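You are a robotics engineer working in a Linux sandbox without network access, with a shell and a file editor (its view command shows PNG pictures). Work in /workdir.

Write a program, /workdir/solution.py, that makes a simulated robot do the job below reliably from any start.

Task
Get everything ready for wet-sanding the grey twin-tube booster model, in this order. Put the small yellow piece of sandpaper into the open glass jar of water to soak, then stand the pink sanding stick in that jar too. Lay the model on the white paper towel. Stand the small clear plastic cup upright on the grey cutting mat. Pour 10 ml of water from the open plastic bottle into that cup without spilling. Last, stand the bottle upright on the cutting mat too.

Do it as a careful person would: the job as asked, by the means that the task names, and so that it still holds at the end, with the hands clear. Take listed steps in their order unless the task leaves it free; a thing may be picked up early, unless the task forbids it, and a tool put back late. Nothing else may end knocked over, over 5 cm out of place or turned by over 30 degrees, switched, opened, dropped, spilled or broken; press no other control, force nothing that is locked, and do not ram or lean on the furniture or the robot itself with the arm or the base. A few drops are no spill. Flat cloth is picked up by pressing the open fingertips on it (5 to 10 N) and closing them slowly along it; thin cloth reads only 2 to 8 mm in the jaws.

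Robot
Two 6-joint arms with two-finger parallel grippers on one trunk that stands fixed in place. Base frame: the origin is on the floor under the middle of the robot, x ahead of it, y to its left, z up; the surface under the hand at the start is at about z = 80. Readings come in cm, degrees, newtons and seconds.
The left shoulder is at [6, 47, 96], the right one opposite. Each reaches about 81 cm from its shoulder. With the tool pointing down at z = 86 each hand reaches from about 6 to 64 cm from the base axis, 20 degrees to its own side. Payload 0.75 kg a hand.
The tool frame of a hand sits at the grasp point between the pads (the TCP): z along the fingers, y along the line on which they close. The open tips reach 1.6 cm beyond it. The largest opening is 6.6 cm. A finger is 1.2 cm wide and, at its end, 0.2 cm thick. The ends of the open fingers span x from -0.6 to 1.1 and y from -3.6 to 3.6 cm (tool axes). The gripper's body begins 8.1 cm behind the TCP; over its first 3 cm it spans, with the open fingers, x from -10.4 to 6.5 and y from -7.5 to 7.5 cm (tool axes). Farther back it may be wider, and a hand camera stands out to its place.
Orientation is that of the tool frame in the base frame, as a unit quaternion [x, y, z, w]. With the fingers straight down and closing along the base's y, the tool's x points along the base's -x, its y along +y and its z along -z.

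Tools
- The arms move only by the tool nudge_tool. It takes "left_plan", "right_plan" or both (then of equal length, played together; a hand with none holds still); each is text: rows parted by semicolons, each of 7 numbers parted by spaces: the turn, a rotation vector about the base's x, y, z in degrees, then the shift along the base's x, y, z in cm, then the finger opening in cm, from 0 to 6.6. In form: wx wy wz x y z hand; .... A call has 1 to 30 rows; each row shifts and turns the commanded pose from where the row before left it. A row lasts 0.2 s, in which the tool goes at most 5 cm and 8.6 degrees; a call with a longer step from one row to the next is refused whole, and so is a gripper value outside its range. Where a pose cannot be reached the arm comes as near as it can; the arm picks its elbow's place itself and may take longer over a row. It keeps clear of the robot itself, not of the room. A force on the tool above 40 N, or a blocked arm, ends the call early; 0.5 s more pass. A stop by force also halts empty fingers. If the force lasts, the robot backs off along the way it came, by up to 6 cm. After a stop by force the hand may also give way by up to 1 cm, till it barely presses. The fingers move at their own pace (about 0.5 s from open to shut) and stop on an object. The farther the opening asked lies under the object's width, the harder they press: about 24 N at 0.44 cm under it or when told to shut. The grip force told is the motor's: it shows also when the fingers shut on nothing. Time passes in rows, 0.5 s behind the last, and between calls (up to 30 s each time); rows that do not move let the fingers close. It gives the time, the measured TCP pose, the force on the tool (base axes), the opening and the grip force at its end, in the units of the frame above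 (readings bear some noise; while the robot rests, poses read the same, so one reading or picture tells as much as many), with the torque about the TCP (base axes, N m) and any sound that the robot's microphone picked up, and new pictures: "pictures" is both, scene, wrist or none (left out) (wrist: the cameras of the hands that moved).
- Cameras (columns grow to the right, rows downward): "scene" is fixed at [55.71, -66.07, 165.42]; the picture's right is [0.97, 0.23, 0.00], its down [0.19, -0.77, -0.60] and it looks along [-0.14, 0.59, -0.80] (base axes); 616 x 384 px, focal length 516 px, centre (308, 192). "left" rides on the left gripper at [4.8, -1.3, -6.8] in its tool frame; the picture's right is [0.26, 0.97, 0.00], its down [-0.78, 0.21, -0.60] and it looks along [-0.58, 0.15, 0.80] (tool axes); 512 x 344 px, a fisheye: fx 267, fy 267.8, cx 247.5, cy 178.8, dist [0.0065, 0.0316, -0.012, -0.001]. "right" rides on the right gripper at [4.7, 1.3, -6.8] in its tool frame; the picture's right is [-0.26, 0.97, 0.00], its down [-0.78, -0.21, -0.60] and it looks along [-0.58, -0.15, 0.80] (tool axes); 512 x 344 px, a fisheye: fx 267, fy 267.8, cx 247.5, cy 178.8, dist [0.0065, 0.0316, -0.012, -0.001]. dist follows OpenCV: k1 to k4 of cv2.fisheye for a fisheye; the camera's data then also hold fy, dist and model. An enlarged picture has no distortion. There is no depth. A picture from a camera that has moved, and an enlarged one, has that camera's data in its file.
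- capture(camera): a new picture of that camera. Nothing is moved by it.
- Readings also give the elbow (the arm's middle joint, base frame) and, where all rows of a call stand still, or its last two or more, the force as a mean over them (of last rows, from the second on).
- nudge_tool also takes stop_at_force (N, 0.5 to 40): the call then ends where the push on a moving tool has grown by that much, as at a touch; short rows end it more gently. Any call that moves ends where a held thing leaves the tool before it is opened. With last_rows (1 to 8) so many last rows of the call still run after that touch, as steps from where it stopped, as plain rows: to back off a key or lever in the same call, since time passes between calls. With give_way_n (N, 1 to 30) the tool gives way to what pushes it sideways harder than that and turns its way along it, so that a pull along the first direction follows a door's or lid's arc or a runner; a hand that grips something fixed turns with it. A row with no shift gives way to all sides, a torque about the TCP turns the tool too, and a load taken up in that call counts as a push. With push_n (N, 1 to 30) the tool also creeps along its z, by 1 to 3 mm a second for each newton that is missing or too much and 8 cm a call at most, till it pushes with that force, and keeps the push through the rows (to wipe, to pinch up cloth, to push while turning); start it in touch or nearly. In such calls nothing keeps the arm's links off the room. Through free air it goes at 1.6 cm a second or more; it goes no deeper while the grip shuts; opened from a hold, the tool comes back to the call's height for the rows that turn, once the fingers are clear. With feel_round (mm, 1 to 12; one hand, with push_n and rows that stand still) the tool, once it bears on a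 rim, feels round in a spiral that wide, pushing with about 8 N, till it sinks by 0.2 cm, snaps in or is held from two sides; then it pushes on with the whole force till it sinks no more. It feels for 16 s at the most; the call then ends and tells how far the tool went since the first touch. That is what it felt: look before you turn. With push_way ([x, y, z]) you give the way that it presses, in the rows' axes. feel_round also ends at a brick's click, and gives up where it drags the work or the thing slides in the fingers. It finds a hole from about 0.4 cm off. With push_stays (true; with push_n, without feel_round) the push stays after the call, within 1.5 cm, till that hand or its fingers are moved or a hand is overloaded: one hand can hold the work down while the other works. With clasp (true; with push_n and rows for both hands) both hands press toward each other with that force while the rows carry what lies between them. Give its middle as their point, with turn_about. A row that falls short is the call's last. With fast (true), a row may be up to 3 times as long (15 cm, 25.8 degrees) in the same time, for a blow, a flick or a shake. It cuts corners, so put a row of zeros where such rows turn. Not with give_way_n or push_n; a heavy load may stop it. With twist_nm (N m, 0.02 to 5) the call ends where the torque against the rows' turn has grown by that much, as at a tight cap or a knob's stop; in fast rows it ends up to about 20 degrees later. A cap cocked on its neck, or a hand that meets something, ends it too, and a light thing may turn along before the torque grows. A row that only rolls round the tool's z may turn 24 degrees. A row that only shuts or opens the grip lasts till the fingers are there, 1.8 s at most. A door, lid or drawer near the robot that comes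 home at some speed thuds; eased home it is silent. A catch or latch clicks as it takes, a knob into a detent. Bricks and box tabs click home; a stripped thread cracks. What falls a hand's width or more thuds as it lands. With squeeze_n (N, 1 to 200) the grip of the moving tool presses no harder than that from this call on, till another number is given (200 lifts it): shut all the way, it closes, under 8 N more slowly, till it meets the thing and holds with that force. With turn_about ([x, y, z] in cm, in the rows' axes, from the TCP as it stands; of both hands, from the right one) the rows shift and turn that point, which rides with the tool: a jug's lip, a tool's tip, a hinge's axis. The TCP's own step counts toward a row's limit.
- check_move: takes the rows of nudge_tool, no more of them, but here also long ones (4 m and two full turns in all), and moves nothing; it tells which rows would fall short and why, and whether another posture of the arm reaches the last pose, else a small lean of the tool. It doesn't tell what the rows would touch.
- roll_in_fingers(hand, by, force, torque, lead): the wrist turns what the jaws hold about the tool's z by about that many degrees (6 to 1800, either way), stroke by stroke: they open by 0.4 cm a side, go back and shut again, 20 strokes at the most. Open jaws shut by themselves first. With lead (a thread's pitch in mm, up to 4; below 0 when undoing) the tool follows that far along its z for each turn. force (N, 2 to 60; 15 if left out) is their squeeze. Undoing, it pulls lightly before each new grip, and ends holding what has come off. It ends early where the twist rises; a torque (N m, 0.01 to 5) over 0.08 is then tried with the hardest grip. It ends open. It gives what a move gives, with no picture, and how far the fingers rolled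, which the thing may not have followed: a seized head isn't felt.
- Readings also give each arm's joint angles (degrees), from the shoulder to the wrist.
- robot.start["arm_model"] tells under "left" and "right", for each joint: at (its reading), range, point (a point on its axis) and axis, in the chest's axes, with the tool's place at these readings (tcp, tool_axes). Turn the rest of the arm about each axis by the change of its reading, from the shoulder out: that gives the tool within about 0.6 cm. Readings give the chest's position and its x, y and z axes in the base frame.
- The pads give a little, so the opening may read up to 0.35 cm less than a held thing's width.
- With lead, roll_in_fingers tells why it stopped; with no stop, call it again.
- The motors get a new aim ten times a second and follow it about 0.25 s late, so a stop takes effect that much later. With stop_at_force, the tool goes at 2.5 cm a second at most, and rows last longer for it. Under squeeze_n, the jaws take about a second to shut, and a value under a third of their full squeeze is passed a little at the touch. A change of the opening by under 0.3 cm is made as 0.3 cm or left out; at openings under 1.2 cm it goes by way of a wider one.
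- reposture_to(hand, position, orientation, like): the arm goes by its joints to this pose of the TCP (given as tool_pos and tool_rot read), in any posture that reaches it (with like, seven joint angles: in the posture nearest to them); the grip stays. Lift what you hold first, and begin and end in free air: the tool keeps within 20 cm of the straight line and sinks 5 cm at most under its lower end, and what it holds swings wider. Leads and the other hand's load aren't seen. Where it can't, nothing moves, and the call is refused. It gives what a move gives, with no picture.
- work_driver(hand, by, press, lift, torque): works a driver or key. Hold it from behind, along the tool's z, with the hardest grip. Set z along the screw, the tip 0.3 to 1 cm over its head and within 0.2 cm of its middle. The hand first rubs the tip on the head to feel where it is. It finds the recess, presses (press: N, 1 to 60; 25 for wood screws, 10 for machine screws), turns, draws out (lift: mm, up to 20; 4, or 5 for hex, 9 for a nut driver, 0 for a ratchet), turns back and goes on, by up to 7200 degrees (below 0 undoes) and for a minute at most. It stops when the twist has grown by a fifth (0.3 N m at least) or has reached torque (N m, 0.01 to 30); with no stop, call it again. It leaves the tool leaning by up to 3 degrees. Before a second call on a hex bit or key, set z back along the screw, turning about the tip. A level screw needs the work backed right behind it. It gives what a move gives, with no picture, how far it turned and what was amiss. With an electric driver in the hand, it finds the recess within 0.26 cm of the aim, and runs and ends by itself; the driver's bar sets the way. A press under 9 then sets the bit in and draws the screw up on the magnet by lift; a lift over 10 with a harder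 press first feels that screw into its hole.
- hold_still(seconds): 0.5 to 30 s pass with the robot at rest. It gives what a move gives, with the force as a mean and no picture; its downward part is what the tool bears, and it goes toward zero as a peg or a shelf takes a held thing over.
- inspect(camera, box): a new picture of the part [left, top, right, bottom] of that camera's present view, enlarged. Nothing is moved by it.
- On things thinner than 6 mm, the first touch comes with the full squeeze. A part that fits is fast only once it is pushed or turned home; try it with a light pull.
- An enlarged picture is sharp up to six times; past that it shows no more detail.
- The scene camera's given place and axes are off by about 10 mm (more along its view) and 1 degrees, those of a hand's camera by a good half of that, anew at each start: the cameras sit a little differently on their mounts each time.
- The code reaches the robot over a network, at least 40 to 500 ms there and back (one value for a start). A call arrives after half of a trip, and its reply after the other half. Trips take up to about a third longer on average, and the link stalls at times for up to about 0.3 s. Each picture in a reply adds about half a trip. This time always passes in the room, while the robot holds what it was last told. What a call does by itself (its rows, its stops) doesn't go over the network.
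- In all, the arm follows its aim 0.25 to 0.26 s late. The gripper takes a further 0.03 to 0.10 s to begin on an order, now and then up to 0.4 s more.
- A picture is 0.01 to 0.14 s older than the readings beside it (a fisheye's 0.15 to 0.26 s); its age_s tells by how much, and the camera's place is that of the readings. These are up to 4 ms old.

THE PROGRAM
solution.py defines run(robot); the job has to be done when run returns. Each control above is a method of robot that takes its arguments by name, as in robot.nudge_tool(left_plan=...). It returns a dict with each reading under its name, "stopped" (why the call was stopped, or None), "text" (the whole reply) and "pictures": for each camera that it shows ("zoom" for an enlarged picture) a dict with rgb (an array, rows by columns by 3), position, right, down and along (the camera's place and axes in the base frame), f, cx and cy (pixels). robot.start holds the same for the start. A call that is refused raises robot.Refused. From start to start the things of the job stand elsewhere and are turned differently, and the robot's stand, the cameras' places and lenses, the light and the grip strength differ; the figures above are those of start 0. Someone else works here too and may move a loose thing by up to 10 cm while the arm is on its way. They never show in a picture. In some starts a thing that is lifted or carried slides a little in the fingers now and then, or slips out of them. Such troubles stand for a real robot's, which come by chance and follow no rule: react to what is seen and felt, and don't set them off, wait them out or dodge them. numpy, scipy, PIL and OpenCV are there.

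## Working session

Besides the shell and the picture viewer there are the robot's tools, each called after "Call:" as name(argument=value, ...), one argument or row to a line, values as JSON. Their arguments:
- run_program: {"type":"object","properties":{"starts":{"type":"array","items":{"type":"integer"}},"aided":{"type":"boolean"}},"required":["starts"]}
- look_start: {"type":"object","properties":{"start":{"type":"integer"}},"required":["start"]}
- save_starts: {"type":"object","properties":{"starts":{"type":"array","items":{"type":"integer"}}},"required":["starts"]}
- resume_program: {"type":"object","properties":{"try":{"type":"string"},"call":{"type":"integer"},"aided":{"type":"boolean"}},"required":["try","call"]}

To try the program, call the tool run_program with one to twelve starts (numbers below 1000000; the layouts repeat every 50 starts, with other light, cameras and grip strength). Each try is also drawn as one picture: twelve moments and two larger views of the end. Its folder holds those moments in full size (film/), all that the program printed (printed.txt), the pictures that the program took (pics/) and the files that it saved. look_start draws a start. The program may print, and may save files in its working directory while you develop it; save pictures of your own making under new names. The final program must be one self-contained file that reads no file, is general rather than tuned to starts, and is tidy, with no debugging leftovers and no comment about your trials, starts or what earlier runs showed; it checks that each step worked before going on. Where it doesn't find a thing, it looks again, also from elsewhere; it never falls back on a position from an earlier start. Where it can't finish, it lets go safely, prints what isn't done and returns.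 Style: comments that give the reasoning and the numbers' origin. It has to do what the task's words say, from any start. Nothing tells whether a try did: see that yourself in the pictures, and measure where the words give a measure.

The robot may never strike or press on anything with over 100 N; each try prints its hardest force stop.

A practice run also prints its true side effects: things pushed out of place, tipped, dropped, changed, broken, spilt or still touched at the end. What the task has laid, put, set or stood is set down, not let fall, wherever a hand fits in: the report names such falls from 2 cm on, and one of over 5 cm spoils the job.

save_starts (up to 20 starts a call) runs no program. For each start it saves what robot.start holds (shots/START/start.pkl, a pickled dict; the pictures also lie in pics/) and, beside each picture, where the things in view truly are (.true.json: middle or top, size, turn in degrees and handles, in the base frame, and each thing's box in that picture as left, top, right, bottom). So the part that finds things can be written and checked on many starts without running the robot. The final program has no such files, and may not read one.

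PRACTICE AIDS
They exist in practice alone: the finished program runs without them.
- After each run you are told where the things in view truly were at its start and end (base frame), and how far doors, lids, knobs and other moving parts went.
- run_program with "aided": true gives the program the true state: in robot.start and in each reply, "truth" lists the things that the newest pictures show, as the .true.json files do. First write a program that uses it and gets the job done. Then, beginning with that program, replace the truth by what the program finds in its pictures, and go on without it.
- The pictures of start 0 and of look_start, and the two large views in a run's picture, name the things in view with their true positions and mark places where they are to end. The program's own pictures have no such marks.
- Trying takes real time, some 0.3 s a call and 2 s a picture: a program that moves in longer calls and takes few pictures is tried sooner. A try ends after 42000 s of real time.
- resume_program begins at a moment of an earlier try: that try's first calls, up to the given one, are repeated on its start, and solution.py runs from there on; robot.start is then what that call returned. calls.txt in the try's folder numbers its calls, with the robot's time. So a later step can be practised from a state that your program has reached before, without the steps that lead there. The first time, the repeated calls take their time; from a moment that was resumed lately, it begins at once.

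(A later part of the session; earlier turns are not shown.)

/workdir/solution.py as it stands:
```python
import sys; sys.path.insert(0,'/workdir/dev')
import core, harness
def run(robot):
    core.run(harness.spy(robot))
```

Call:
run_program(
  starts=[87,137],
  aided=true,
)

```text
start 87: the program ran to its end; ended at 636 s after 322 calls; force stops 0; side effects: water bottle tipped; rinse jar tipped; spilled 111 ml or g; rinse jar was pushed out of place; something was spilt; picture: runs/050_start87/film.png
truly, at the start (base frame, cm): curled sandpaper middle [33.5, 3.5, 80.2], its own corners [[33.5, 6.4, 80.0], [30.8, 2.4, 80.0], [33.6, 0.6, 80.0], [36.2, 4.6, 80.0]], 100% lying open; rinse jar middle [43.7, 6.0, 83.7], turned -158.0 degrees; fine sanding stick middle [23.9, 5.1, 80.4], turned 108.0 degrees; twin booster model middle [60.3, 9.7, 81.8], turned -126.0 degrees; paper towel middle [41.0, -17.0, 80.0], its own corners [[32.4, -3.5, 80.3], [34.1, -31.4, 80.1], [49.6, -30.5, 80.0], [47.9, -2.6, 80.3]], 100% lying open; water cup middle [37.2, 18.3, 81.9], turned 29.0 degrees; cutting mat top [67.5, 11.0, 80.2], turned -90.0 degrees; water bottle middle [28.5, 29.7, 88.1], turned 72.0 degrees; unpainted model wing middle [55.0, 42.5, 80.2], turned -95.0 degrees; black clamp handle middle [62.5, 35.5, 80.7], turned to -0.0 degrees (shut 0.0, open 40.0)
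truly, at the end (base frame, cm): curled sandpaper middle [42.7, 0.2, 81.0], its own corners [[43.8, 2.7, 80.5], [44.0, -1.8, 80.5], [42.3, -2.1, 81.0], [41.3, 2.1, 82.3]], 70% lying open; rinse jar middle [43.1, -0.2, 83.0], turned 175.0 degrees; fine sanding stick middle [40.3, -8.1, 83.5], turned 68.0 degrees; twin booster model middle [40.9, -16.3, 81.7], turned -87.0 degrees; paper towel middle [40.8, -17.1, 80.0], its own corners [[32.3, -3.7, 80.0], [33.8, -31.2, 80.1], [49.3, -30.5, 80.0], [47.8, -2.8, 80.0]], 100% lying open; water cup middle [53.9, 10.3, 82.1], turned -12.0 degrees; cutting mat top [67.5, 11.0, 80.2], turned -90.0 degrees; water bottle middle [26.7, 41.0, 83.1], turned 8.0 degrees; unpainted model wing middle [55.0, 42.5, 80.2], turned -95.0 degrees; stirring stick middle [51.5, 52.0, 80.1], turned -87.0 degrees; black clamp handle middle [62.5, 35.5, 80.7], turned to -0.0 degrees (shut 0.0, open 40.0); spring clamp middle [63.7, 36.7, 80.6], turned -52.0 degrees; coarse sanding stick middle [57.5, 57.0, 80.4], turned -93.0 degrees; primed model wing middle [66.5, 49.0, 80.2], turned -82.0 degrees; masking tape strip middle [66.1, 52.0, 80.5], turned -82.0 degrees; bottle cap middle [74.1, 35.3, 80.5], turned -90.0 degrees
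truly, parts that move: black clamp handle turns from 0 (shut) to 40 (open) degrees: -0 at the start, -0 to -0 on the way, -0 at the end; booth fan switch turns from -13 (shut) to 13 (open) degrees: -13 at the start, -13 to -13 on the way, -13 at the end
done: sandpaper into the jar
done: sanding stick into the jar
done: model onto the towel
done: cup onto the mat
trying again, as the fingers were held up on their way round the bottle
trying again, as the fingers were held up on their way round the bottle
giving up, as not to be seen: bottle
not done: 10 ml into the cup, bottle onto the mat

start 137: the program ran to its end; ended at 544 s after 359 calls; force stops 0; side effects: none; picture: runs/050_start137/film.png
truly, at the start (base frame, cm): curled sandpaper middle [33.5, 3.5, 80.2], its own corners [[33.5, 6.4, 80.0], [30.8, 2.4, 80.0], [33.6, 0.6, 80.0], [36.2, 4.6, 80.0]], 100% lying open; rinse jar middle [43.7, 6.0, 83.7], turned -158.0 degrees; fine sanding stick middle [23.9, 5.1, 80.4], turned 108.0 degrees; twin booster model middle [60.3, 9.7, 81.8], turned -126.0 degrees; paper towel middle [41.0, -17.0, 80.0], its own corners [[32.4, -3.5, 80.3], [34.1, -31.4, 80.1], [49.6, -30.5, 80.0], [47.9, -2.6, 80.3]], 100% lying open; water cup middle [37.2, 18.3, 81.9], turned 29.0 degrees; cutting mat top [67.5, 11.0, 80.2], turned -90.0 degrees; water bottle middle [28.5, 29.7, 88.1], turned 72.0 degrees; unpainted model wing middle [55.0, 42.5, 80.2], turned -95.0 degrees
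truly, at the end (base frame, cm): curled sandpaper middle [43.7, 6.2, 81.4], its own corners [[41.9, 4.3, 80.4], [46.4, 5.8, 81.0], [45.3, 7.7, 82.3], [41.3, 7.1, 81.2]], 89% lying open; rinse jar middle [43.7, 6.0, 83.7], turned -158.0 degrees; fine sanding stick middle [43.7, 3.8, 88.1], turned 90.0 degrees; twin booster model middle [41.1, -15.6, 81.7], turned -87.0 degrees; paper towel middle [40.9, -17.1, 80.1], its own corners [[33.2, -3.6, 80.5], [34.2, -31.5, 80.1], [49.6, -30.3, 80.0], [47.7, -2.9, 80.4]], 100% lying open; water cup middle [54.1, 10.0, 82.1], turned -10.0 degrees; cutting mat top [67.5, 11.0, 80.2], turned -90.0 degrees; water bottle middle [55.6, 18.0, 88.3], turned 132.0 degrees
truly, parts that move: black clamp handle turns from 0 (shut) to 40 (open) degrees: -0 at the start, -0 to -0 on the way, -0 at the end; booth fan switch turns from -13 (shut) to 13 (open) degrees: -13 at the start, -13 to -13 on the way, -13 at the end
done: sandpaper into the jar
done: sanding stick into the jar
done: model onto the towel
done: cup onto the mat
poured 9.8 ml
done: 10 ml into the cup, bottle onto the mat
```

```bash
cd /workdir; cp dev/old/solution_050.py solution.py; awk '/step name=model/{f=1} f' runs/050_start87/log.txt | grep -v inspect | cut -c1-190
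```

```text
    # step name=model mat=[67.01  5.07 80.16]
130 248.0 real 420 +10.4 nudge_tool  left rows 7 pos [56.75, 18.6, 101.79] F [-24.6, 6.9, -6.1] w 3.80  
131 248.9 real 421 +0.8 nudge_tool  left rows 1 pos [56.84, 18.57, 101.83] F [-9.8, 3.6, -0.6] w 3.80  
    # track name=bottle thing=[28.3  29.69 80.  ] stayed=[28.3  29.69 80.  ]/0.00 moved=[16.3  17.69 80.  ]/0.00
    # track name=jar thing=[43.51  5.92 80.  ] stayed=[43.51  5.92 80.  ]/0.50 moved=[43.51  5.92 80.  ]/0.48
    # track name=model thing=[60.12  9.44 80.2 ]55 stayed=[60.05  9.59 80.2 ]54/1.01 moved=[60.01  9.62 80.2 ]55/1.02
    # own name=model thing=[60.05  9.59 80.2 ]54 stayed=[60.08  9.74 80.2 ]54/0.73
135 252.7 real 428 +2.1 nudge_tool  left rows 5 pos [58.66, 18.05, 90.24] F [6.0, -1.4, 6.7] w 3.80  
136 253.6 real 429 +0.9 nudge_tool  left rows 1 pos [58.66, 18.05, 90.19] F [5.1, -1.7, 4.9] w 3.80  
    # track name=bottle thing=[28.3  29.69 80.  ] stayed=[28.3  29.69 80.  ]/0.00 moved=[16.3  17.69 80.  ]/0.00
    # track name=jar thing=[43.51  5.92 80.  ] stayed=[43.43  5.99 80.  ]/0.39 moved=[43.43  5.99 80.  ]/0.38
    # track name=model thing=[60.09  9.73 80.2 ]54 stayed=[60.08  9.5  80.2 ]54/0.86 moved=[60.09  9.47 80.2 ]54/0.86
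    # own name=model thing=[60.08  9.5  80.2 ]54 stayed=[60.3   9.91 80.2 ]55/0.51
140 257.3 real 436 +1.7 nudge_tool  left rows 4 pos [58.78, 15.29, 86.46] F [-23.7, 9.3, 1.3] w 3.80  
141 258.2 real 437 +1.0 nudge_tool  left rows 1 pos [58.81, 15.27, 86.47] F [-21.7, 9.7, 2.7] w 3.80  
    # track name=bottle thing=[28.3  29.69 80.  ] stayed=[28.3  29.69 80.  ]/0.00 moved=[16.3  17.69 80.  ]/0.00
    # track name=jar thing=[43.51  5.92 80.  ] stayed=[43.43  5.99 80.  ]/0.38 moved=[43.43  5.99 80.  ]/0.37
    # track name=model thing=[60.32  9.84 80.2 ]55 stayed=[60.1   9.46 80.2 ]54/0.85 moved=[60.06  9.51 80.2 ]55/0.86
    # own name=model thing=[60.1   9.46 80.2 ]54 stayed=[60.31  9.8  80.2 ]55/0.49
145 262.0 real 444 +1.8 nudge_tool  left rows 4 pos [58.79, 13.34, 84.26] F [-23.4, 10.8, 3.6] w 3.80  
146 263.5 real 446 +1.9 nudge_tool  left rows 4 pos [58.84, 11.79, 82.34] F [-24.1, 12.4, 3.7] w 3.80  
    # at name=model miss=[ 0.04 -0.01  0.02] thing=[60.33  9.75 80.2 ]55
147 265.8 real 450 +3.6 nudge_tool  left rows 6 pos [58.96, 11.72, 82.32] F [-16.4, 8.1, 4.6] w 2.95  
    # width name=model width=2.95 side=left
148 267.6 real 453 +2.9 nudge_tool  left rows 5 pos [58.71, 11.84, 85.78] F [1.4, 0.3, -8.0] w 2.95  
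149 268.5 real 454 +1.4 nudge_tool  left rows 1 pos [58.71, 11.83, 85.85] F [1.6, -0.4, -8.9] w 2.95  
    # width name=model width=2.95 side=left
    # held name=model thing=[60.06  9.87 83.71]55 tool=[58.67 11.9  85.94]
150 277.6 real 470 +13.1 nudge_tool  left rows 30 pos [41.22, -2.4, 101.03] F [-12.4, 15.5, -5.5] w 2.95  
151 284.1 real 480 +10.4 nudge_tool  left rows 29 pos [38.29, -14.41, 86.12] F [-13.3, 28.7, -0.8] w 2.95  
152 285.1 real 482 +1.3 nudge_tool  left rows 1 pos [38.31, -14.42, 86.12] F [-12.6, 26.9, 0.9] w 2.95  
    # width name=model width=2.95 side=left
    # held name=model thing=[ 40.67 -15.    83.85]94 tool=[ 38.32 -14.28  86.09]
    # track name=bottle thing=[28.3  29.69 80.  ] stayed=[28.3  29.69 80.  ]/0.00 moved=[16.3  17.69 80.  ]/0.00
    # track name=jar thing=[43.51  5.92 80.  ] stayed=[43.43  6.06 80.  ]/0.30 moved=[43.43  6.01 80.  ]/0.31
    # track name=paper towel thing=[ 40.83 -17.09  80.  ]94 stayed=[ 40.76 -16.95  80.  ]94/0.53 moved=[40.33 -9.29 80.  ]94/0.53
    # own name=paper towel thing=[ 40.76 -16.95  80.  ]94 stayed=[ 40.76 -16.91  80.  ]94/0.26
156 288.3 real 489 +2.2 nudge_tool  left rows 3 pos [38.28, -14.5, 84.42] F [2.6, -3.0, 3.9] w 2.95  
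157 290.2 real 497 +7.3 nudge_tool  left rows 6 pos [38.28, -14.44, 82.34] F [1.6, -2.1, 5.6] w 2.95  
    # down name=model miss=[ 0.04 -0.07  0.  ]
158 292.1 real 506 +9.3 nudge_tool  left rows 4 pos [38.35, -14.47, 82.46] F [4.8, -12.6, 1.3] w 3.83  
159 294.6 real 516 +10.0 nudge_tool  left rows 9 pos [35.65, -11.14, 87.68] F [10.9, -22.7, -4.8] w 3.85  
160 298.8 real 520 +4.4 nudge_tool  left rows 17 pos [33.07, 9.65, 115.93] F [8.7, -13.3, 8.2] w 3.85  
161 302.9 real 524 +4.1 nudge_tool  left rows 16 pos [18.2, 33.04, 116.09] F [5.6, -4.4, 8.6] w 3.85  
    # track name=bottle thing=[28.3  29.69 80.  ] stayed=[28.3  29.69 80.  ]/0.00 moved=[16.3  17.69 80.  ]/0.00
    # track name=jar thing=[43.51  5.92 80.  ] stayed=[43.43  5.99 80.  ]/0.38 moved=[43.43  5.99 80.  ]/0.38
    # track name=model thing=[ 40.63 -14.95  80.1 ]94 stayed=[ 40.78 -15.03  80.  ]93/0.46 moved=[ 40.88 -16.4   80.  ]94/0.49
    # track name=bottle thing=[28.3  29.69 80.  ] stayed=[28.3  29.69 80.  ]/0.00 moved=[16.3  17.69 80.  ]/0.00
    # track name=jar thing=[43.51  5.92 80.  ] stayed=[43.43  5.99 80.  ]/0.32 moved=[43.48  6.01 80.  ]/0.33
    # track name=paper towel thing=[ 40.76 -16.95  80.  ]94 stayed=[ 40.76 -17.32  80.  ]94/0.33 moved=[40.26 -9.24 80.  ]93/0.35
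  >> done: model onto the towel
    # step name=cup mat=[67.01  5.07 80.16]
164 308.7 real 533 +4.6 nudge_tool  left rows 13 pos [35.82, 17.81, 102.25] F [-8.4, 10.1, -5.6] w 6.45  
165 309.6 real 534 +1.0 nudge_tool  left rows 1 pos [35.85, 17.77, 102.26] F [-7.7, 11.4, -5.6] w 6.45  
    # track name=bottle thing=[28.3  29.69 80.  ] stayed=[28.3  29.69 80.  ]/0.00 moved=[33.44 17.45 80.  ]/0.10
    # track name=jar thing=[43.51  5.92 80.  ] stayed=[43.51  5.92 80.  ]/0.50 moved=[43.51  5.92 80.  ]/0.49
    # track name=cup thing=[37.   18.14 80.  ] stayed=[37.07 18.29 80.  ]/0.96 moved=[37.07 18.29 80.  ]/0.96
    # own name=cup thing=[37.07 18.29 80.  ] stayed=[37.08 18.37 80.  ]/0.89
169 313.0 real 540 +1.6 nudge_tool  left rows 4 pos [35.79, 18.05, 93.67] F [0.5, -3.7, 6.3] w 6.45  
170 313.9 real 541 +0.9 nudge_tool  left rows 1 pos [35.82, 18.09, 93.54] F [0.1, -0.9, 5.6] w 6.45  
    # track name=bottle thing=[28.3  29.69 80.  ] stayed=[28.3  29.69 80.  ]/0.00 moved=[32.32 17.24 80.  ]/0.17
    # track name=jar thing=[43.51  5.92 80.  ] stayed=[43.51  5.99 80.  ]/0.44 moved=[43.51  5.99 80.  ]/0.44
    # track name=cup thing=[37.08 18.37 80.  ] stayed=[37.   18.22 80.  ]/0.93 moved=[37.   18.22 80.  ]/0.93
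    # own name=cup thing=[37.   18.22 80.  ] stayed=[37.12 18.33 80.  ]/0.79
174 317.3 real 547 +1.9 nudge_tool  left rows 4 pos [36.63, 18.11, 89.19] F [1.2, -3.5, 7.1] w 6.45  
175 318.2 real 548 +1.0 nudge_tool  left rows 1 pos [36.63, 18.13, 89.16] F [0.4, -3.5, 5.8] w 6.45  
    # track name=bottle thing=[28.3  29.69 80.  ] stayed=[28.3  29.69 80.  ]/0.00 moved=[34.8  22.69 80.  ]/0.14
    # track name=jar thing=[43.51  5.92 80.  ] stayed=[43.51  5.99 80.  ]/0.41 moved=[43.51  5.99 80.  ]/0.40
    # track name=cup thing=[37.1  18.32 80.  ] stayed=[36.95 18.25 80.  ]/0.93 moved=[36.95 18.25 80.  ]/0.93
    # own name=cup thing=[36.95 18.25 80.  ] stayed=[37.17 18.32 80.  ]/0.76
179 321.4 real 554 +1.7 nudge_tool  left rows 4 pos [37.1, 18.09, 86.13] F [1.6, -3.6, 6.6] w 6.45  
180 322.3 real 555 +1.0 nudge_tool  left rows 1 pos [37.33, 18.03, 86.25] F [-10.8, 9.5, -0.1] w 6.45  
181 323.2 real 557 +1.2 nudge_tool  left rows 1 pos [37.22, 18.22, 86.12] F [2.3, -1.4, 4.2] w 6.45  
182 324.8 real 558 +1.6 nudge_tool  left rows 4 pos [37.62, 18.17, 83.59] F [1.3, -3.8, 6.0] w 6.45  
    # at name=cup miss=[-0.02  0.03 -0.1 ] thing=[37.14 18.31 80.  ]
183 328.7 real 564 +5.3 nudge_tool  left rows 6 pos [37.57, 18.33, 83.38] F [-4.4, 3.6, 4.7] w 3.90  
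    # width name=cup width=3.90 side=left
184 330.6 real 567 +3.6 nudge_tool  left rows 6 pos [37.65, 18.05, 87.58] F [-0.6, 1.6, -9.6] w 3.88  
185 331.5 real 569 +1.5 nudge_tool  left rows 1 pos [37.66, 18.03, 87.63] F [-0.1, 1.1, -9.2] w 3.88  
    # width name=cup width=3.88 side=left
    # held name=cup thing=[37.22 17.99 84.23] tool=[37.49 18.19 87.58]
186 336.9 real 579 +10.1 nudge_tool  left rows 23 pos [54.03, 9.86, 87.15] F [-24.7, 18.9, -2.5] w 3.88  
187 337.8 real 581 +1.6 nudge_tool  left rows 1 pos [54.05, 9.86, 87.16] F [-23.4, 17.9, -2.3] w 3.88  
    # width name=cup width=3.88 side=left
    # held name=cup thing=[53.65  9.95 83.82] tool=[53.96  9.93 87.16]
    # track name=bottle thing=[28.3  29.69 80.  ] stayed=[28.3  29.69 80.  ]/0.00 moved=[16.3  17.69 80.  ]/0.00
    # track name=jar thing=[43.51  5.92 80.  ] stayed=[43.58  5.85 80.  ]/0.42 moved=[43.58  5.85 80.  ]/0.42
190 339.8 real 586 +2.5 nudge_tool  left rows 2 pos [54.01, 10.03, 84.94] F [5.5, -4.4, 6.7] w 3.88  
191 341.3 real 588 +2.6 nudge_tool  left rows 4 pos [54.21, 9.92, 83.39] F [2.6, -3.1, 9.8] w 3.85  
    # down name=cup miss=[ 0.04  0.11 -0.11]
192 343.4 real 592 +3.3 nudge_tool  left rows 4 pos [54.22, 9.92, 83.36] F [13.9, -10.0, 1.7] w 6.45  
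193 345.6 real 594 +2.3 nudge_tool  left rows 7 pos [53.34, 10.67, 90.61] F [-0.7, -1.1, -7.8] w 6.45  
194 350.1 real 599 +4.8 nudge_tool  left rows 19 pos [18.16, 33.11, 116.36] F [2.4, -3.3, 10.4] w 6.45  
    # track name=bottle thing=[28.3  29.69 80.  ] stayed=[28.3  29.69 80.  ]/0.00 moved=[16.3  17.69 80.  ]/0.00
    # track name=jar thing=[43.51  5.92 80.  ] stayed=[43.51  5.99 80.  ]/0.40 moved=[43.51  5.99 80.  ]/0.40
    # track name=cup thing=[53.76  9.92 80.16] stayed=[53.76 10.15 80.2 ]/0.56 moved=[53.76 10.12 80.2 ]/0.55
  >> done: cup onto the mat
    # step name=bottle mat=[67.01  5.07 80.16]
    # track name=bottle thing=[28.3  29.69 80.  ] stayed=[28.3  29.69 80.  ]/0.00 moved=[16.3  17.69 80.  ]/0.00
    # track name=jar thing=[43.51  5.92 80.  ] stayed=[43.51  5.99 80.  ]/0.40 moved=[43.51  5.99 80.  ]/0.40
    # track name=cup thing=[53.76 10.15 80.2 ] stayed=[53.76 10.15 80.2 ]/0.56 moved=[53.76 10.13 80.2 ]/0.55
197 365.2 real 624 +12.3 nudge_tool  left rows 17 pos [17.94, 42.92, 103.18] F [1.4, -1.1, 4.5] w 6.45  
198 367.5 real 626 +2.3 nudge_tool  left rows 16 pos [14.62, 45.86, 103.07] F [2.6, 0.4, 4.2] w 6.45  
199 368.4 real 627 +0.9 nudge_tool  left rows 1 pos [14.61, 45.85, 103.07] F [2.3, -1.0, 3.1] w 6.45  
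    # track name=jar thing=[43.51  5.92 80.  ] stayed=[43.51  5.92 80.  ]/0.00 moved=[53.16 15.21 80.2 ]/0.07
    # track name=bottle thing=[28.3  29.69 80.  ] stayed=[28.3  29.69 80.  ]/0.78 moved=[28.3  29.69 80.  ]/0.78
    # own name=bottle thing=[28.3  29.69 80.  ] stayed=[28.3  29.69 80.  ]/0.00
201 372.4 real 632 +3.9 nudge_tool  left rows 13 pos [41.26, 36.75, 89.05] F [-11.8, 0.1, 4.3] w 6.45  
202 373.4 real 633 +1.0 nudge_tool  left rows 1 pos [41.27, 36.76, 88.99] F [-10.2, 0.3, 5.0] w 6.45  
    # track name=jar thing=[43.51  5.92 80.  ] stayed=[43.51  5.92 80.  ]/0.00 moved=[42.01  9.98 80.  ]/0.07
    # track name=bottle thing=[28.3  29.69 80.  ] stayed=[28.3  29.69 80.  ]/0.78 moved=[28.3  29.69 80.  ]/0.78
    # own name=bottle thing=[28.3  29.69 80.  ] stayed=[28.48 29.69 80.  ]/0.37
206 377.8 real 639 +3.4 nudge_tool  left rows 13 pos [38.19, 33.27, 88.34] F [16.9, 2.4, -8.2] w 6.45  
207 378.8 real 640 +0.9 nudge_tool  left rows 1 pos [38.14, 33.22, 88.35] F [15.6, 1.3, -7.4] w 6.45  
    # track name=jar thing=[43.51  5.92 80.  ] stayed=[43.51  5.92 80.  ]/0.00 moved=[54.  17.2 80.2]/0.10
    # track name=bottle thing=[28.3  29.69 80.  ] stayed=[28.3  29.69 80.  ]/0.78 moved=[28.3  29.69 80.  ]/0.78
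    # own name=bottle thing=[28.3  29.69 80.  ] stayed=[28.6  29.65 80.  ]/0.29
211 383.9 real 647 +4.2 nudge_tool  left rows 16 pos [36.35, 30.93, 88.08] F [15.2, 0.2, -8.3] w 6.45  
212 386.0 real 649 +1.9 nudge_tool  left rows 7 pos [36.45, 30.83, 88.04] F [16.0, -1.0, -8.3] w 6.45  
213 388.1 real 651 +2.1 nudge_tool  left rows 7 pos [36.41, 30.77, 88.13] F [15.3, -0.4, -8.7] w 6.45  
214 390.2 real 653 +2.0 nudge_tool  left rows 7 pos [36.43, 30.83, 88.02] F [15.6, -1.2, -9.5] w 6.45  
215 392.3 real 656 +2.3 nudge_tool  left rows 7 pos [36.42, 30.9, 88.09] F [15.8, -2.2, -8.0] w 6.45  
216 394.4 real 658 +2.0 nudge_tool  left rows 7 pos [36.36, 30.76, 88.13] F [16.2, -1.1, -7.6] w 6.45  
217 396.5 real 660 +2.0 nudge_tool  left rows 7 pos [36.43, 30.97, 88.11] F [15.2, -1.3, -8.2] w 6.45  
218 401.2 real 664 +4.7 nudge_tool  left rows 20 pos [34.76, 28.87, 87.82] F [16.7, -0.8, -8.4] w 6.45  
    # at name=bottle miss=[ 6.63 -0.59  0.64] thing=[28.3  29.69 80.  ]
219 404.6 real 668 +3.5 nudge_tool  left rows 13 pos [37.79, 33.39, 88.14] F [11.1, -1.2, -3.8] w 6.45  
  >> trying again, as the fingers were held up on their way round the bottle
220 409.5 real 674 +5.1 nudge_tool  left rows 17 pos [39.9, 25.58, 105.87] F [22.6, -5.2, 3.3] w 6.45  
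221 413.7 real 678 +4.3 nudge_tool  left rows 17 pos [24.96, 32.69, 116.92] F [7.9, -5.3, 10.4] w 6.45  
222 415.2 real 680 +1.8 nudge_tool  left rows 4 pos [25.07, 32.66, 117.05] F [8.4, -0.7, 10.5] w 6.45  
    # track name=jar thing=[43.51  5.92 80.  ] stayed=[43.65  5.77 80.  ]/0.31 moved=[43.65  5.77 80.  ]/0.31
    # track name=bottle thing=[28.3  29.69 80.  ] stayed=[28.23 29.69 80.  ]/1.11 moved=[28.23 29.69 80.  ]/1.11
225 419.3 real 686 +3.5 nudge_tool  left rows 9 pos [37.15, 30.4, 108.78] F [-14.8, 8.6, -10.3] w 6.45  
226 420.2 real 687 +0.8 nudge_tool  left rows 1 pos [37.18, 30.4, 108.77] F [-10.1, 7.5, -5.9] w 6.45  
    # track name=bottle thing=[28.23 29.69 80.  ] stayed=[28.23 29.62 80.  ]/1.05 moved=[28.23 29.62 80.  ]/1.05
229 422.1 real 690 +1.5 nudge_tool  left rows 12 pos [39.87, 29.76, 109.89] F [-19.6, 9.9, -11.9] w 6.45  
    # track name=bottle thing=[28.23 29.62 80.  ] stayed=[28.23 29.62 80.  ]/0.00 moved=[16.23 17.62 80.  ]/0.00
    # track name=jar thing=[43.51  5.92 80.  ] stayed=[43.43  5.99 80.  ]/0.42 moved=[43.43  5.99 80.  ]/0.42
    # track name=cup thing=[53.76 10.15 80.2 ] stayed=[53.76 10.15 80.2 ]/0.56 moved=[53.76 10.13 80.2 ]/0.56
231 433.5 real 711 +10.0 nudge_tool  left rows 21 pos [40.25, 29.66, 109.7] F [-19.3, 9.7, -12.1] w 6.45  
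232 438.2 real 715 +4.1 nudge_tool  left rows 20 pos [7.71, 26.75, 113.03] F [10.0, -1.7, 5.6] w 6.45  
233 439.1 real 716 +1.1 nudge_tool  left rows 1 pos [7.7, 26.75, 113.02] F [9.6, -1.0, 5.1] w 6.45  
    # track name=jar thing=[43.51  5.92 80.  ] stayed=[43.51  5.92 80.  ]/0.00 moved=[53.66 17.49 80.2 ]/0.08
    # track name=bottle thing=[28.23 29.62 80.  ] stayed=[28.16 29.69 80.  ]/0.80 moved=[28.16 29.69 80.  ]/0.80
    # own name=bottle thing=[28.16 29.69 80.  ] stayed=[28.16 29.69 80.  ]/0.00
235 445.4 real 724 +5.9 nudge_tool  left rows 25 pos [34.2, 18.13, 99.79] F [3.1, -1.6, 4.9] w 6.45  
236 446.3 real 725 +1.1 nudge_tool  left rows 1 pos [34.21, 18.14, 99.71] F [3.3, -1.2, 5.4] w 6.45  
    # track name=jar thing=[43.51  5.92 80.  ] stayed=[43.51  5.92 80.  ]/0.00 moved=[53.71 17.49 80.2 ]/0.08
    # track name=bottle thing=[28.16 29.69 80.  ] stayed=[28.23 29.69 80.  ]/0.62 moved=[28.23 29.69 80.  ]/0.62
    # own name=bottle thing=[28.23 29.69 80.  ] stayed=[28.23 29.69 80.  ]/0.00
238 449.1 real 728 +2.7 nudge_tool  left rows 20 pos [32.34, 4.19, 98.04] F [-21.5, 18.4, -0.6] w 6.45  
239 453.6 real 733 +4.7 nudge_tool  left rows 19 pos [29.73, 15.48, 88.64] F [14.8, -9.7, -7.1] w 6.45  
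240 454.6 real 734 +1.0 nudge_tool  left rows 1 pos [29.72, 15.49, 88.63] F [15.0, -9.5, -6.6] w 6.45  
    # track name=jar thing=[43.51  5.92 80.  ] stayed=[43.51  5.92 80.  ]/0.00 moved=[34.03 19.52 80.  ]/0.21
    # track name=bottle thing=[28.23 29.69 80.  ] stayed=[28.16 29.69 80.  ]/0.76 moved=[28.16 29.69 80.  ]/0.76
    # own name=bottle thing=[28.16 29.69 80.  ] stayed=[28.16 29.69 80.  ]/0.00
242 457.0 real 754 +19.4 nudge_tool  left rows 30 pos [29.08, 3.81, 90.73] F [-20.4, 21.9, 2.7] w 6.45  
243 463.5 real 871 +116.7 nudge_tool  left rows 29 pos [28.23, 13.36, 88.43] F [14.3, -10.4, -6.9] w 6.45  
244 465.4 real 895 +23.7 nudge_tool  left rows 30 pos [28.06, 2.92, 90.64] F [-21.5, 20.9, 3.0] w 6.45  
245 466.4 real 901 +5.9 nudge_tool  left rows 26 pos [28.04, 2.87, 90.66] F [-20.8, 21.8, 4.6] w 6.45  
246 472.1 real 929 +28.0 nudge_tool  left rows 25 pos [28.28, 25.16, 86.94] F [8.0, -3.8, -4.2] w 6.45  
247 474.6 real 937 +8.8 nudge_tool  left rows 9 pos [28.72, 25.35, 86.79] F [8.2, -3.0, -6.5] w 6.45  
248 477.1 real 947 +9.2 nudge_tool  left rows 9 pos [27.96, 25.32, 86.43] F [8.9, -3.5, -6.1] w 6.45  
249 479.9 real 956 +9.8 nudge_tool  left rows 10 pos [28.43, 25.29, 86.07] F [10.8, -3.7, -10.8] w 6.45  
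250 482.6 real 966 +9.6 nudge_tool  left rows 10 pos [27.77, 25.34, 86.14] F [11.5, -3.2, -10.6] w 6.45  
251 488.5 real 981 +14.8 nudge_tool  left rows 26 pos [26.42, 23.29, 86.02] F [10.2, -3.6, -8.9] w 6.45  
    # at name=bottle miss=[-1.55 -6.15 -1.17] thing=[28.16 29.69 80.  ]
252 493.0 real 997 +16.0 nudge_tool  left rows 19 pos [30.29, 27.63, 86.44] F [9.0, -3.1, -9.2] w 6.45  
  >> trying again, as the fingers were held up on their way round the bottle
253 497.0 real 1007 +9.7 nudge_tool  left rows 16 pos [29.63, 19.64, 104.68] F [16.9, -8.1, 3.0] w 6.45  
254 500.9 real 1016 +9.8 nudge_tool  left rows 16 pos [17.17, 26.68, 115.1] F [6.0, -5.3, 10.2] w 6.45  
255 503.2 real 1022 +6.0 nudge_tool  left rows 8 pos [17.35, 26.38, 115.66] F [5.8, -6.9, 10.7] w 6.45  
    # track name=jar thing=[43.51  5.92 80.  ] stayed=[42.61  5.69 80.  ]/0.04 moved=[50.16  4.07 80.  ]/0.11
    # track name=bottle thing=[28.16 29.69 80.  ] stayed=[27.56 29.69 80.  ]/0.04 moved=[32.81 27.91 80.  ]/0.36
258 507.6 real 1037 +9.0 nudge_tool  left rows 10 pos [28.83, 25.27, 101.82] F [0.8, -3.0, 4.4] w 6.45  
259 508.5 real 1039 +2.0 nudge_tool  left rows 1 pos [28.83, 25.3, 101.77] F [0.6, -1.6, 3.6] w 6.45  
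    # track name=bottle thing=[28.16 29.69 80.  ] stayed=[28.08 29.31 80.  ]/0.05 moved=[32.81 27.91 80.  ]/0.36
262 513.1 real 1054 +9.3 nudge_tool  left rows 12 pos [22.37, 30.82, 98.44] F [0.9, -0.1, 7.1] w 6.45  
263 514.0 real 1056 +1.9 nudge_tool  left rows 1 pos [22.36, 30.83, 98.39] F [0.0, -1.0, 6.3] w 6.45  
    # track name=bottle thing=[28.16 29.69 80.  ] stayed=[28.08 29.31 80.  ]/0.05 moved=[32.81 27.91 80.  ]/0.37
266 520.0 real 1078 +17.2 nudge_tool  left rows 22 pos [17.46, 26.38, 116.02] F [2.9, -1.1, -9.1] w 6.45  
    # survey name=bottle moved=[32.78 27.94 80.  ]/0.37
276 527.3 real 1115 +14.7 nudge_tool  left rows 11 pos [31.83, 24.02, 107.25] F [-13.0, 6.0, -9.5] w 6.45  
277 528.2 real 1117 +2.2 nudge_tool  left rows 1 pos [31.85, 24.02, 107.26] F [-11.4, 7.5, -8.8] w 6.45  
    # closer name=bottle moved=[32.78 27.94 80.  ]/0.37
    # survey name=bottle moved=[73.58  4.6  80.2 ]/0.28
279 532.9 real 1132 +10.3 nudge_tool  left rows 10 pos [41.66, 26.06, 101.86] F [-14.8, 5.5, -3.4] w 6.45  
280 533.8 real 1134 +2.1 nudge_tool  left rows 1 pos [41.71, 26.07, 101.85] F [-14.3, 4.9, -4.1] w 6.45  
282 539.4 real 1149 +12.5 nudge_tool  left rows 22 pos [17.43, 26.46, 115.48] F [6.1, -5.8, 10.3] w 6.45  
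283 544.8 real 1162 +12.8 nudge_tool  right rows 20 pos [35.5, -17.48, 100.99] F [2.9, 1.3, 7.3] w 6.60  
284 545.8 real 1165 +3.2 nudge_tool  right rows 1 pos [35.5, -17.48, 100.88] F [-0.1, -0.7, 5.6] w 6.60  
286 550.5 real 1188 +20.2 nudge_tool  right rows 18 pos [18.07, -32.85, 116.2] F [5.6, 1.9, 10.0] w 6.60  
287 555.6 real 1204 +15.4 nudge_tool  left rows 18 pos [32.69, 7.45, 100.77] F [2.4, -2.3, 7.3] w 6.45  
288 556.5 real 1208 +4.4 nudge_tool  left rows 1 pos [32.68, 7.47, 100.72] F [2.4, -2.5, 6.5] w 6.45  
290 560.6 real 1229 +17.2 nudge_tool  left rows 12 pos [52.87, 6.09, 100.29] F [5.1, -2.9, 6.2] w 6.45  
291 561.5 real 1231 +2.7 nudge_tool  left rows 1 pos [52.84, 6.1, 100.21] F [3.8, -2.4, 6.4] w 6.45  
    # survey name=bottle moved=[32.78 27.94 80.  ]/0.37
293 567.0 real 1259 +24.7 nudge_tool  left rows 15 pos [32.97, 20.93, 101.63] F [12.8, -8.0, 0.6] w 6.45  
294 568.0 real 1262 +2.9 nudge_tool  left rows 1 pos [32.93, 20.98, 101.61] F [12.0, -7.5, -0.4] w 6.45  
    # closer name=bottle moved=[32.78 27.94 80.  ]/0.37
    # survey name=bottle moved=[73.58  4.6  80.2 ]/0.28
296 572.8 real 1277 +10.5 nudge_tool  left rows 10 pos [26.8, 32.27, 102.28] F [10.0, -6.4, 2.4] w 6.45  
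297 573.7 real 1279 +2.2 nudge_tool  left rows 1 pos [26.74, 32.34, 102.25] F [10.4, -5.3, 2.3] w 6.45  
299 578.3 real 1293 +10.3 nudge_tool  left rows 14 pos [51.36, 25.54, 101.23] F [-10.4, 3.0, -1.1] w 6.45  
300 579.2 real 1295 +2.2 nudge_tool  left rows 1 pos [51.39, 25.53, 101.25] F [-10.5, 2.9, -0.5] w 6.45  
302 581.8 real 1303 +5.5 nudge_tool  left rows 17 pos [50.61, 20.1, 101.43] F [16.2, -7.0, 0.2] w 6.45  
303 582.7 real 1305 +2.2 nudge_tool  left rows 1 pos [50.61, 20.11, 101.44] F [14.0, -5.9, 1.1] w 6.45  
304 583.6 real 1308 +2.4 nudge_tool  left rows 26 pos [50.98, 20.09, 101.86] F [0.1, -0.2, -0.2] w 6.45  
305 589.6 real 1322 +14.1 nudge_tool  left rows 26 pos [31.05, 31.31, 107.81] F [10.7, -5.3, 2.6] w 6.45  
306 594.9 real 1333 +10.7 nudge_tool  right rows 19 pos [26.46, -6.0, 100.98] F [3.4, 3.0, 6.0] w 6.60  
307 595.8 real 1335 +1.4 nudge_tool  right rows 1 pos [26.42, -5.99, 100.83] F [3.3, 2.4, 6.8] w 6.60  
309 601.1 real 1344 +6.6 nudge_tool  left rows 21 pos [31.02, 31.11, 108.53] F [11.1, -3.4, 4.4] w 6.45  
310 604.5 real 1349 +4.8 nudge_tool  right rows 10 pos [43.92, -3.52, 101.69] F [22.3, 19.5, 5.8] w 6.60  
311 605.4 real 1352 +3.0 nudge_tool  right rows 1 pos [43.93, -3.52, 101.7] F [18.1, 15.6, 5.4] w 6.60  
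313 610.7 real 1361 +7.2 nudge_tool  left rows 21 pos [30.95, 31.22, 108.68] F [10.3, -4.1, 4.4] w 6.45  
314 613.7 real 1366 +4.1 nudge_tool  right rows 8 pos [51.78, -20.43, 101.38] F [22.1, 8.9, 4.6] w 6.60  
315 614.6 real 1367 +1.4 nudge_tool  right rows 1 pos [51.8, -20.44, 101.38] F [22.3, 8.2, 3.7] w 6.60  
    # survey name=bottle moved=[32.78 27.94 80.  ]/0.37
317 621.6 real 1378 +9.6 nudge_tool  right rows 25 pos [18.17, -32.82, 116.21] F [4.4, 4.7, 9.2] w 6.60  
318 626.2 real 1385 +5.9 nudge_tool  left rows 15 pos [43.09, 29.07, 93.0] F [-15.6, 3.1, -2.2] w 6.45  
319 627.1 real 1386 +1.3 nudge_tool  left rows 1 pos [43.08, 29.08, 92.96] F [-15.7, 2.3, -1.9] w 6.45  
    # closer name=bottle moved=[32.78 27.94 80.  ]/0.37
    # survey name=bottle moved=[66.86 26.93 80.2 ]/0.21
  >> giving up, as not to be seen: bottle
not done: 10 ml into the cup, bottle onto the mat
321 630.9 real 1394 +5.4 nudge_tool  left rows 22 pos [52.27, 24.99, 88.57] F [-18.1, 5.5, -0.3] w 6.45  
322 636.0 real 1402 +7.6 nudge_tool  left rows 22 pos [35.58, 30.48, 95.22] F [12.1, -4.3, 1.1] w 6.45  
```

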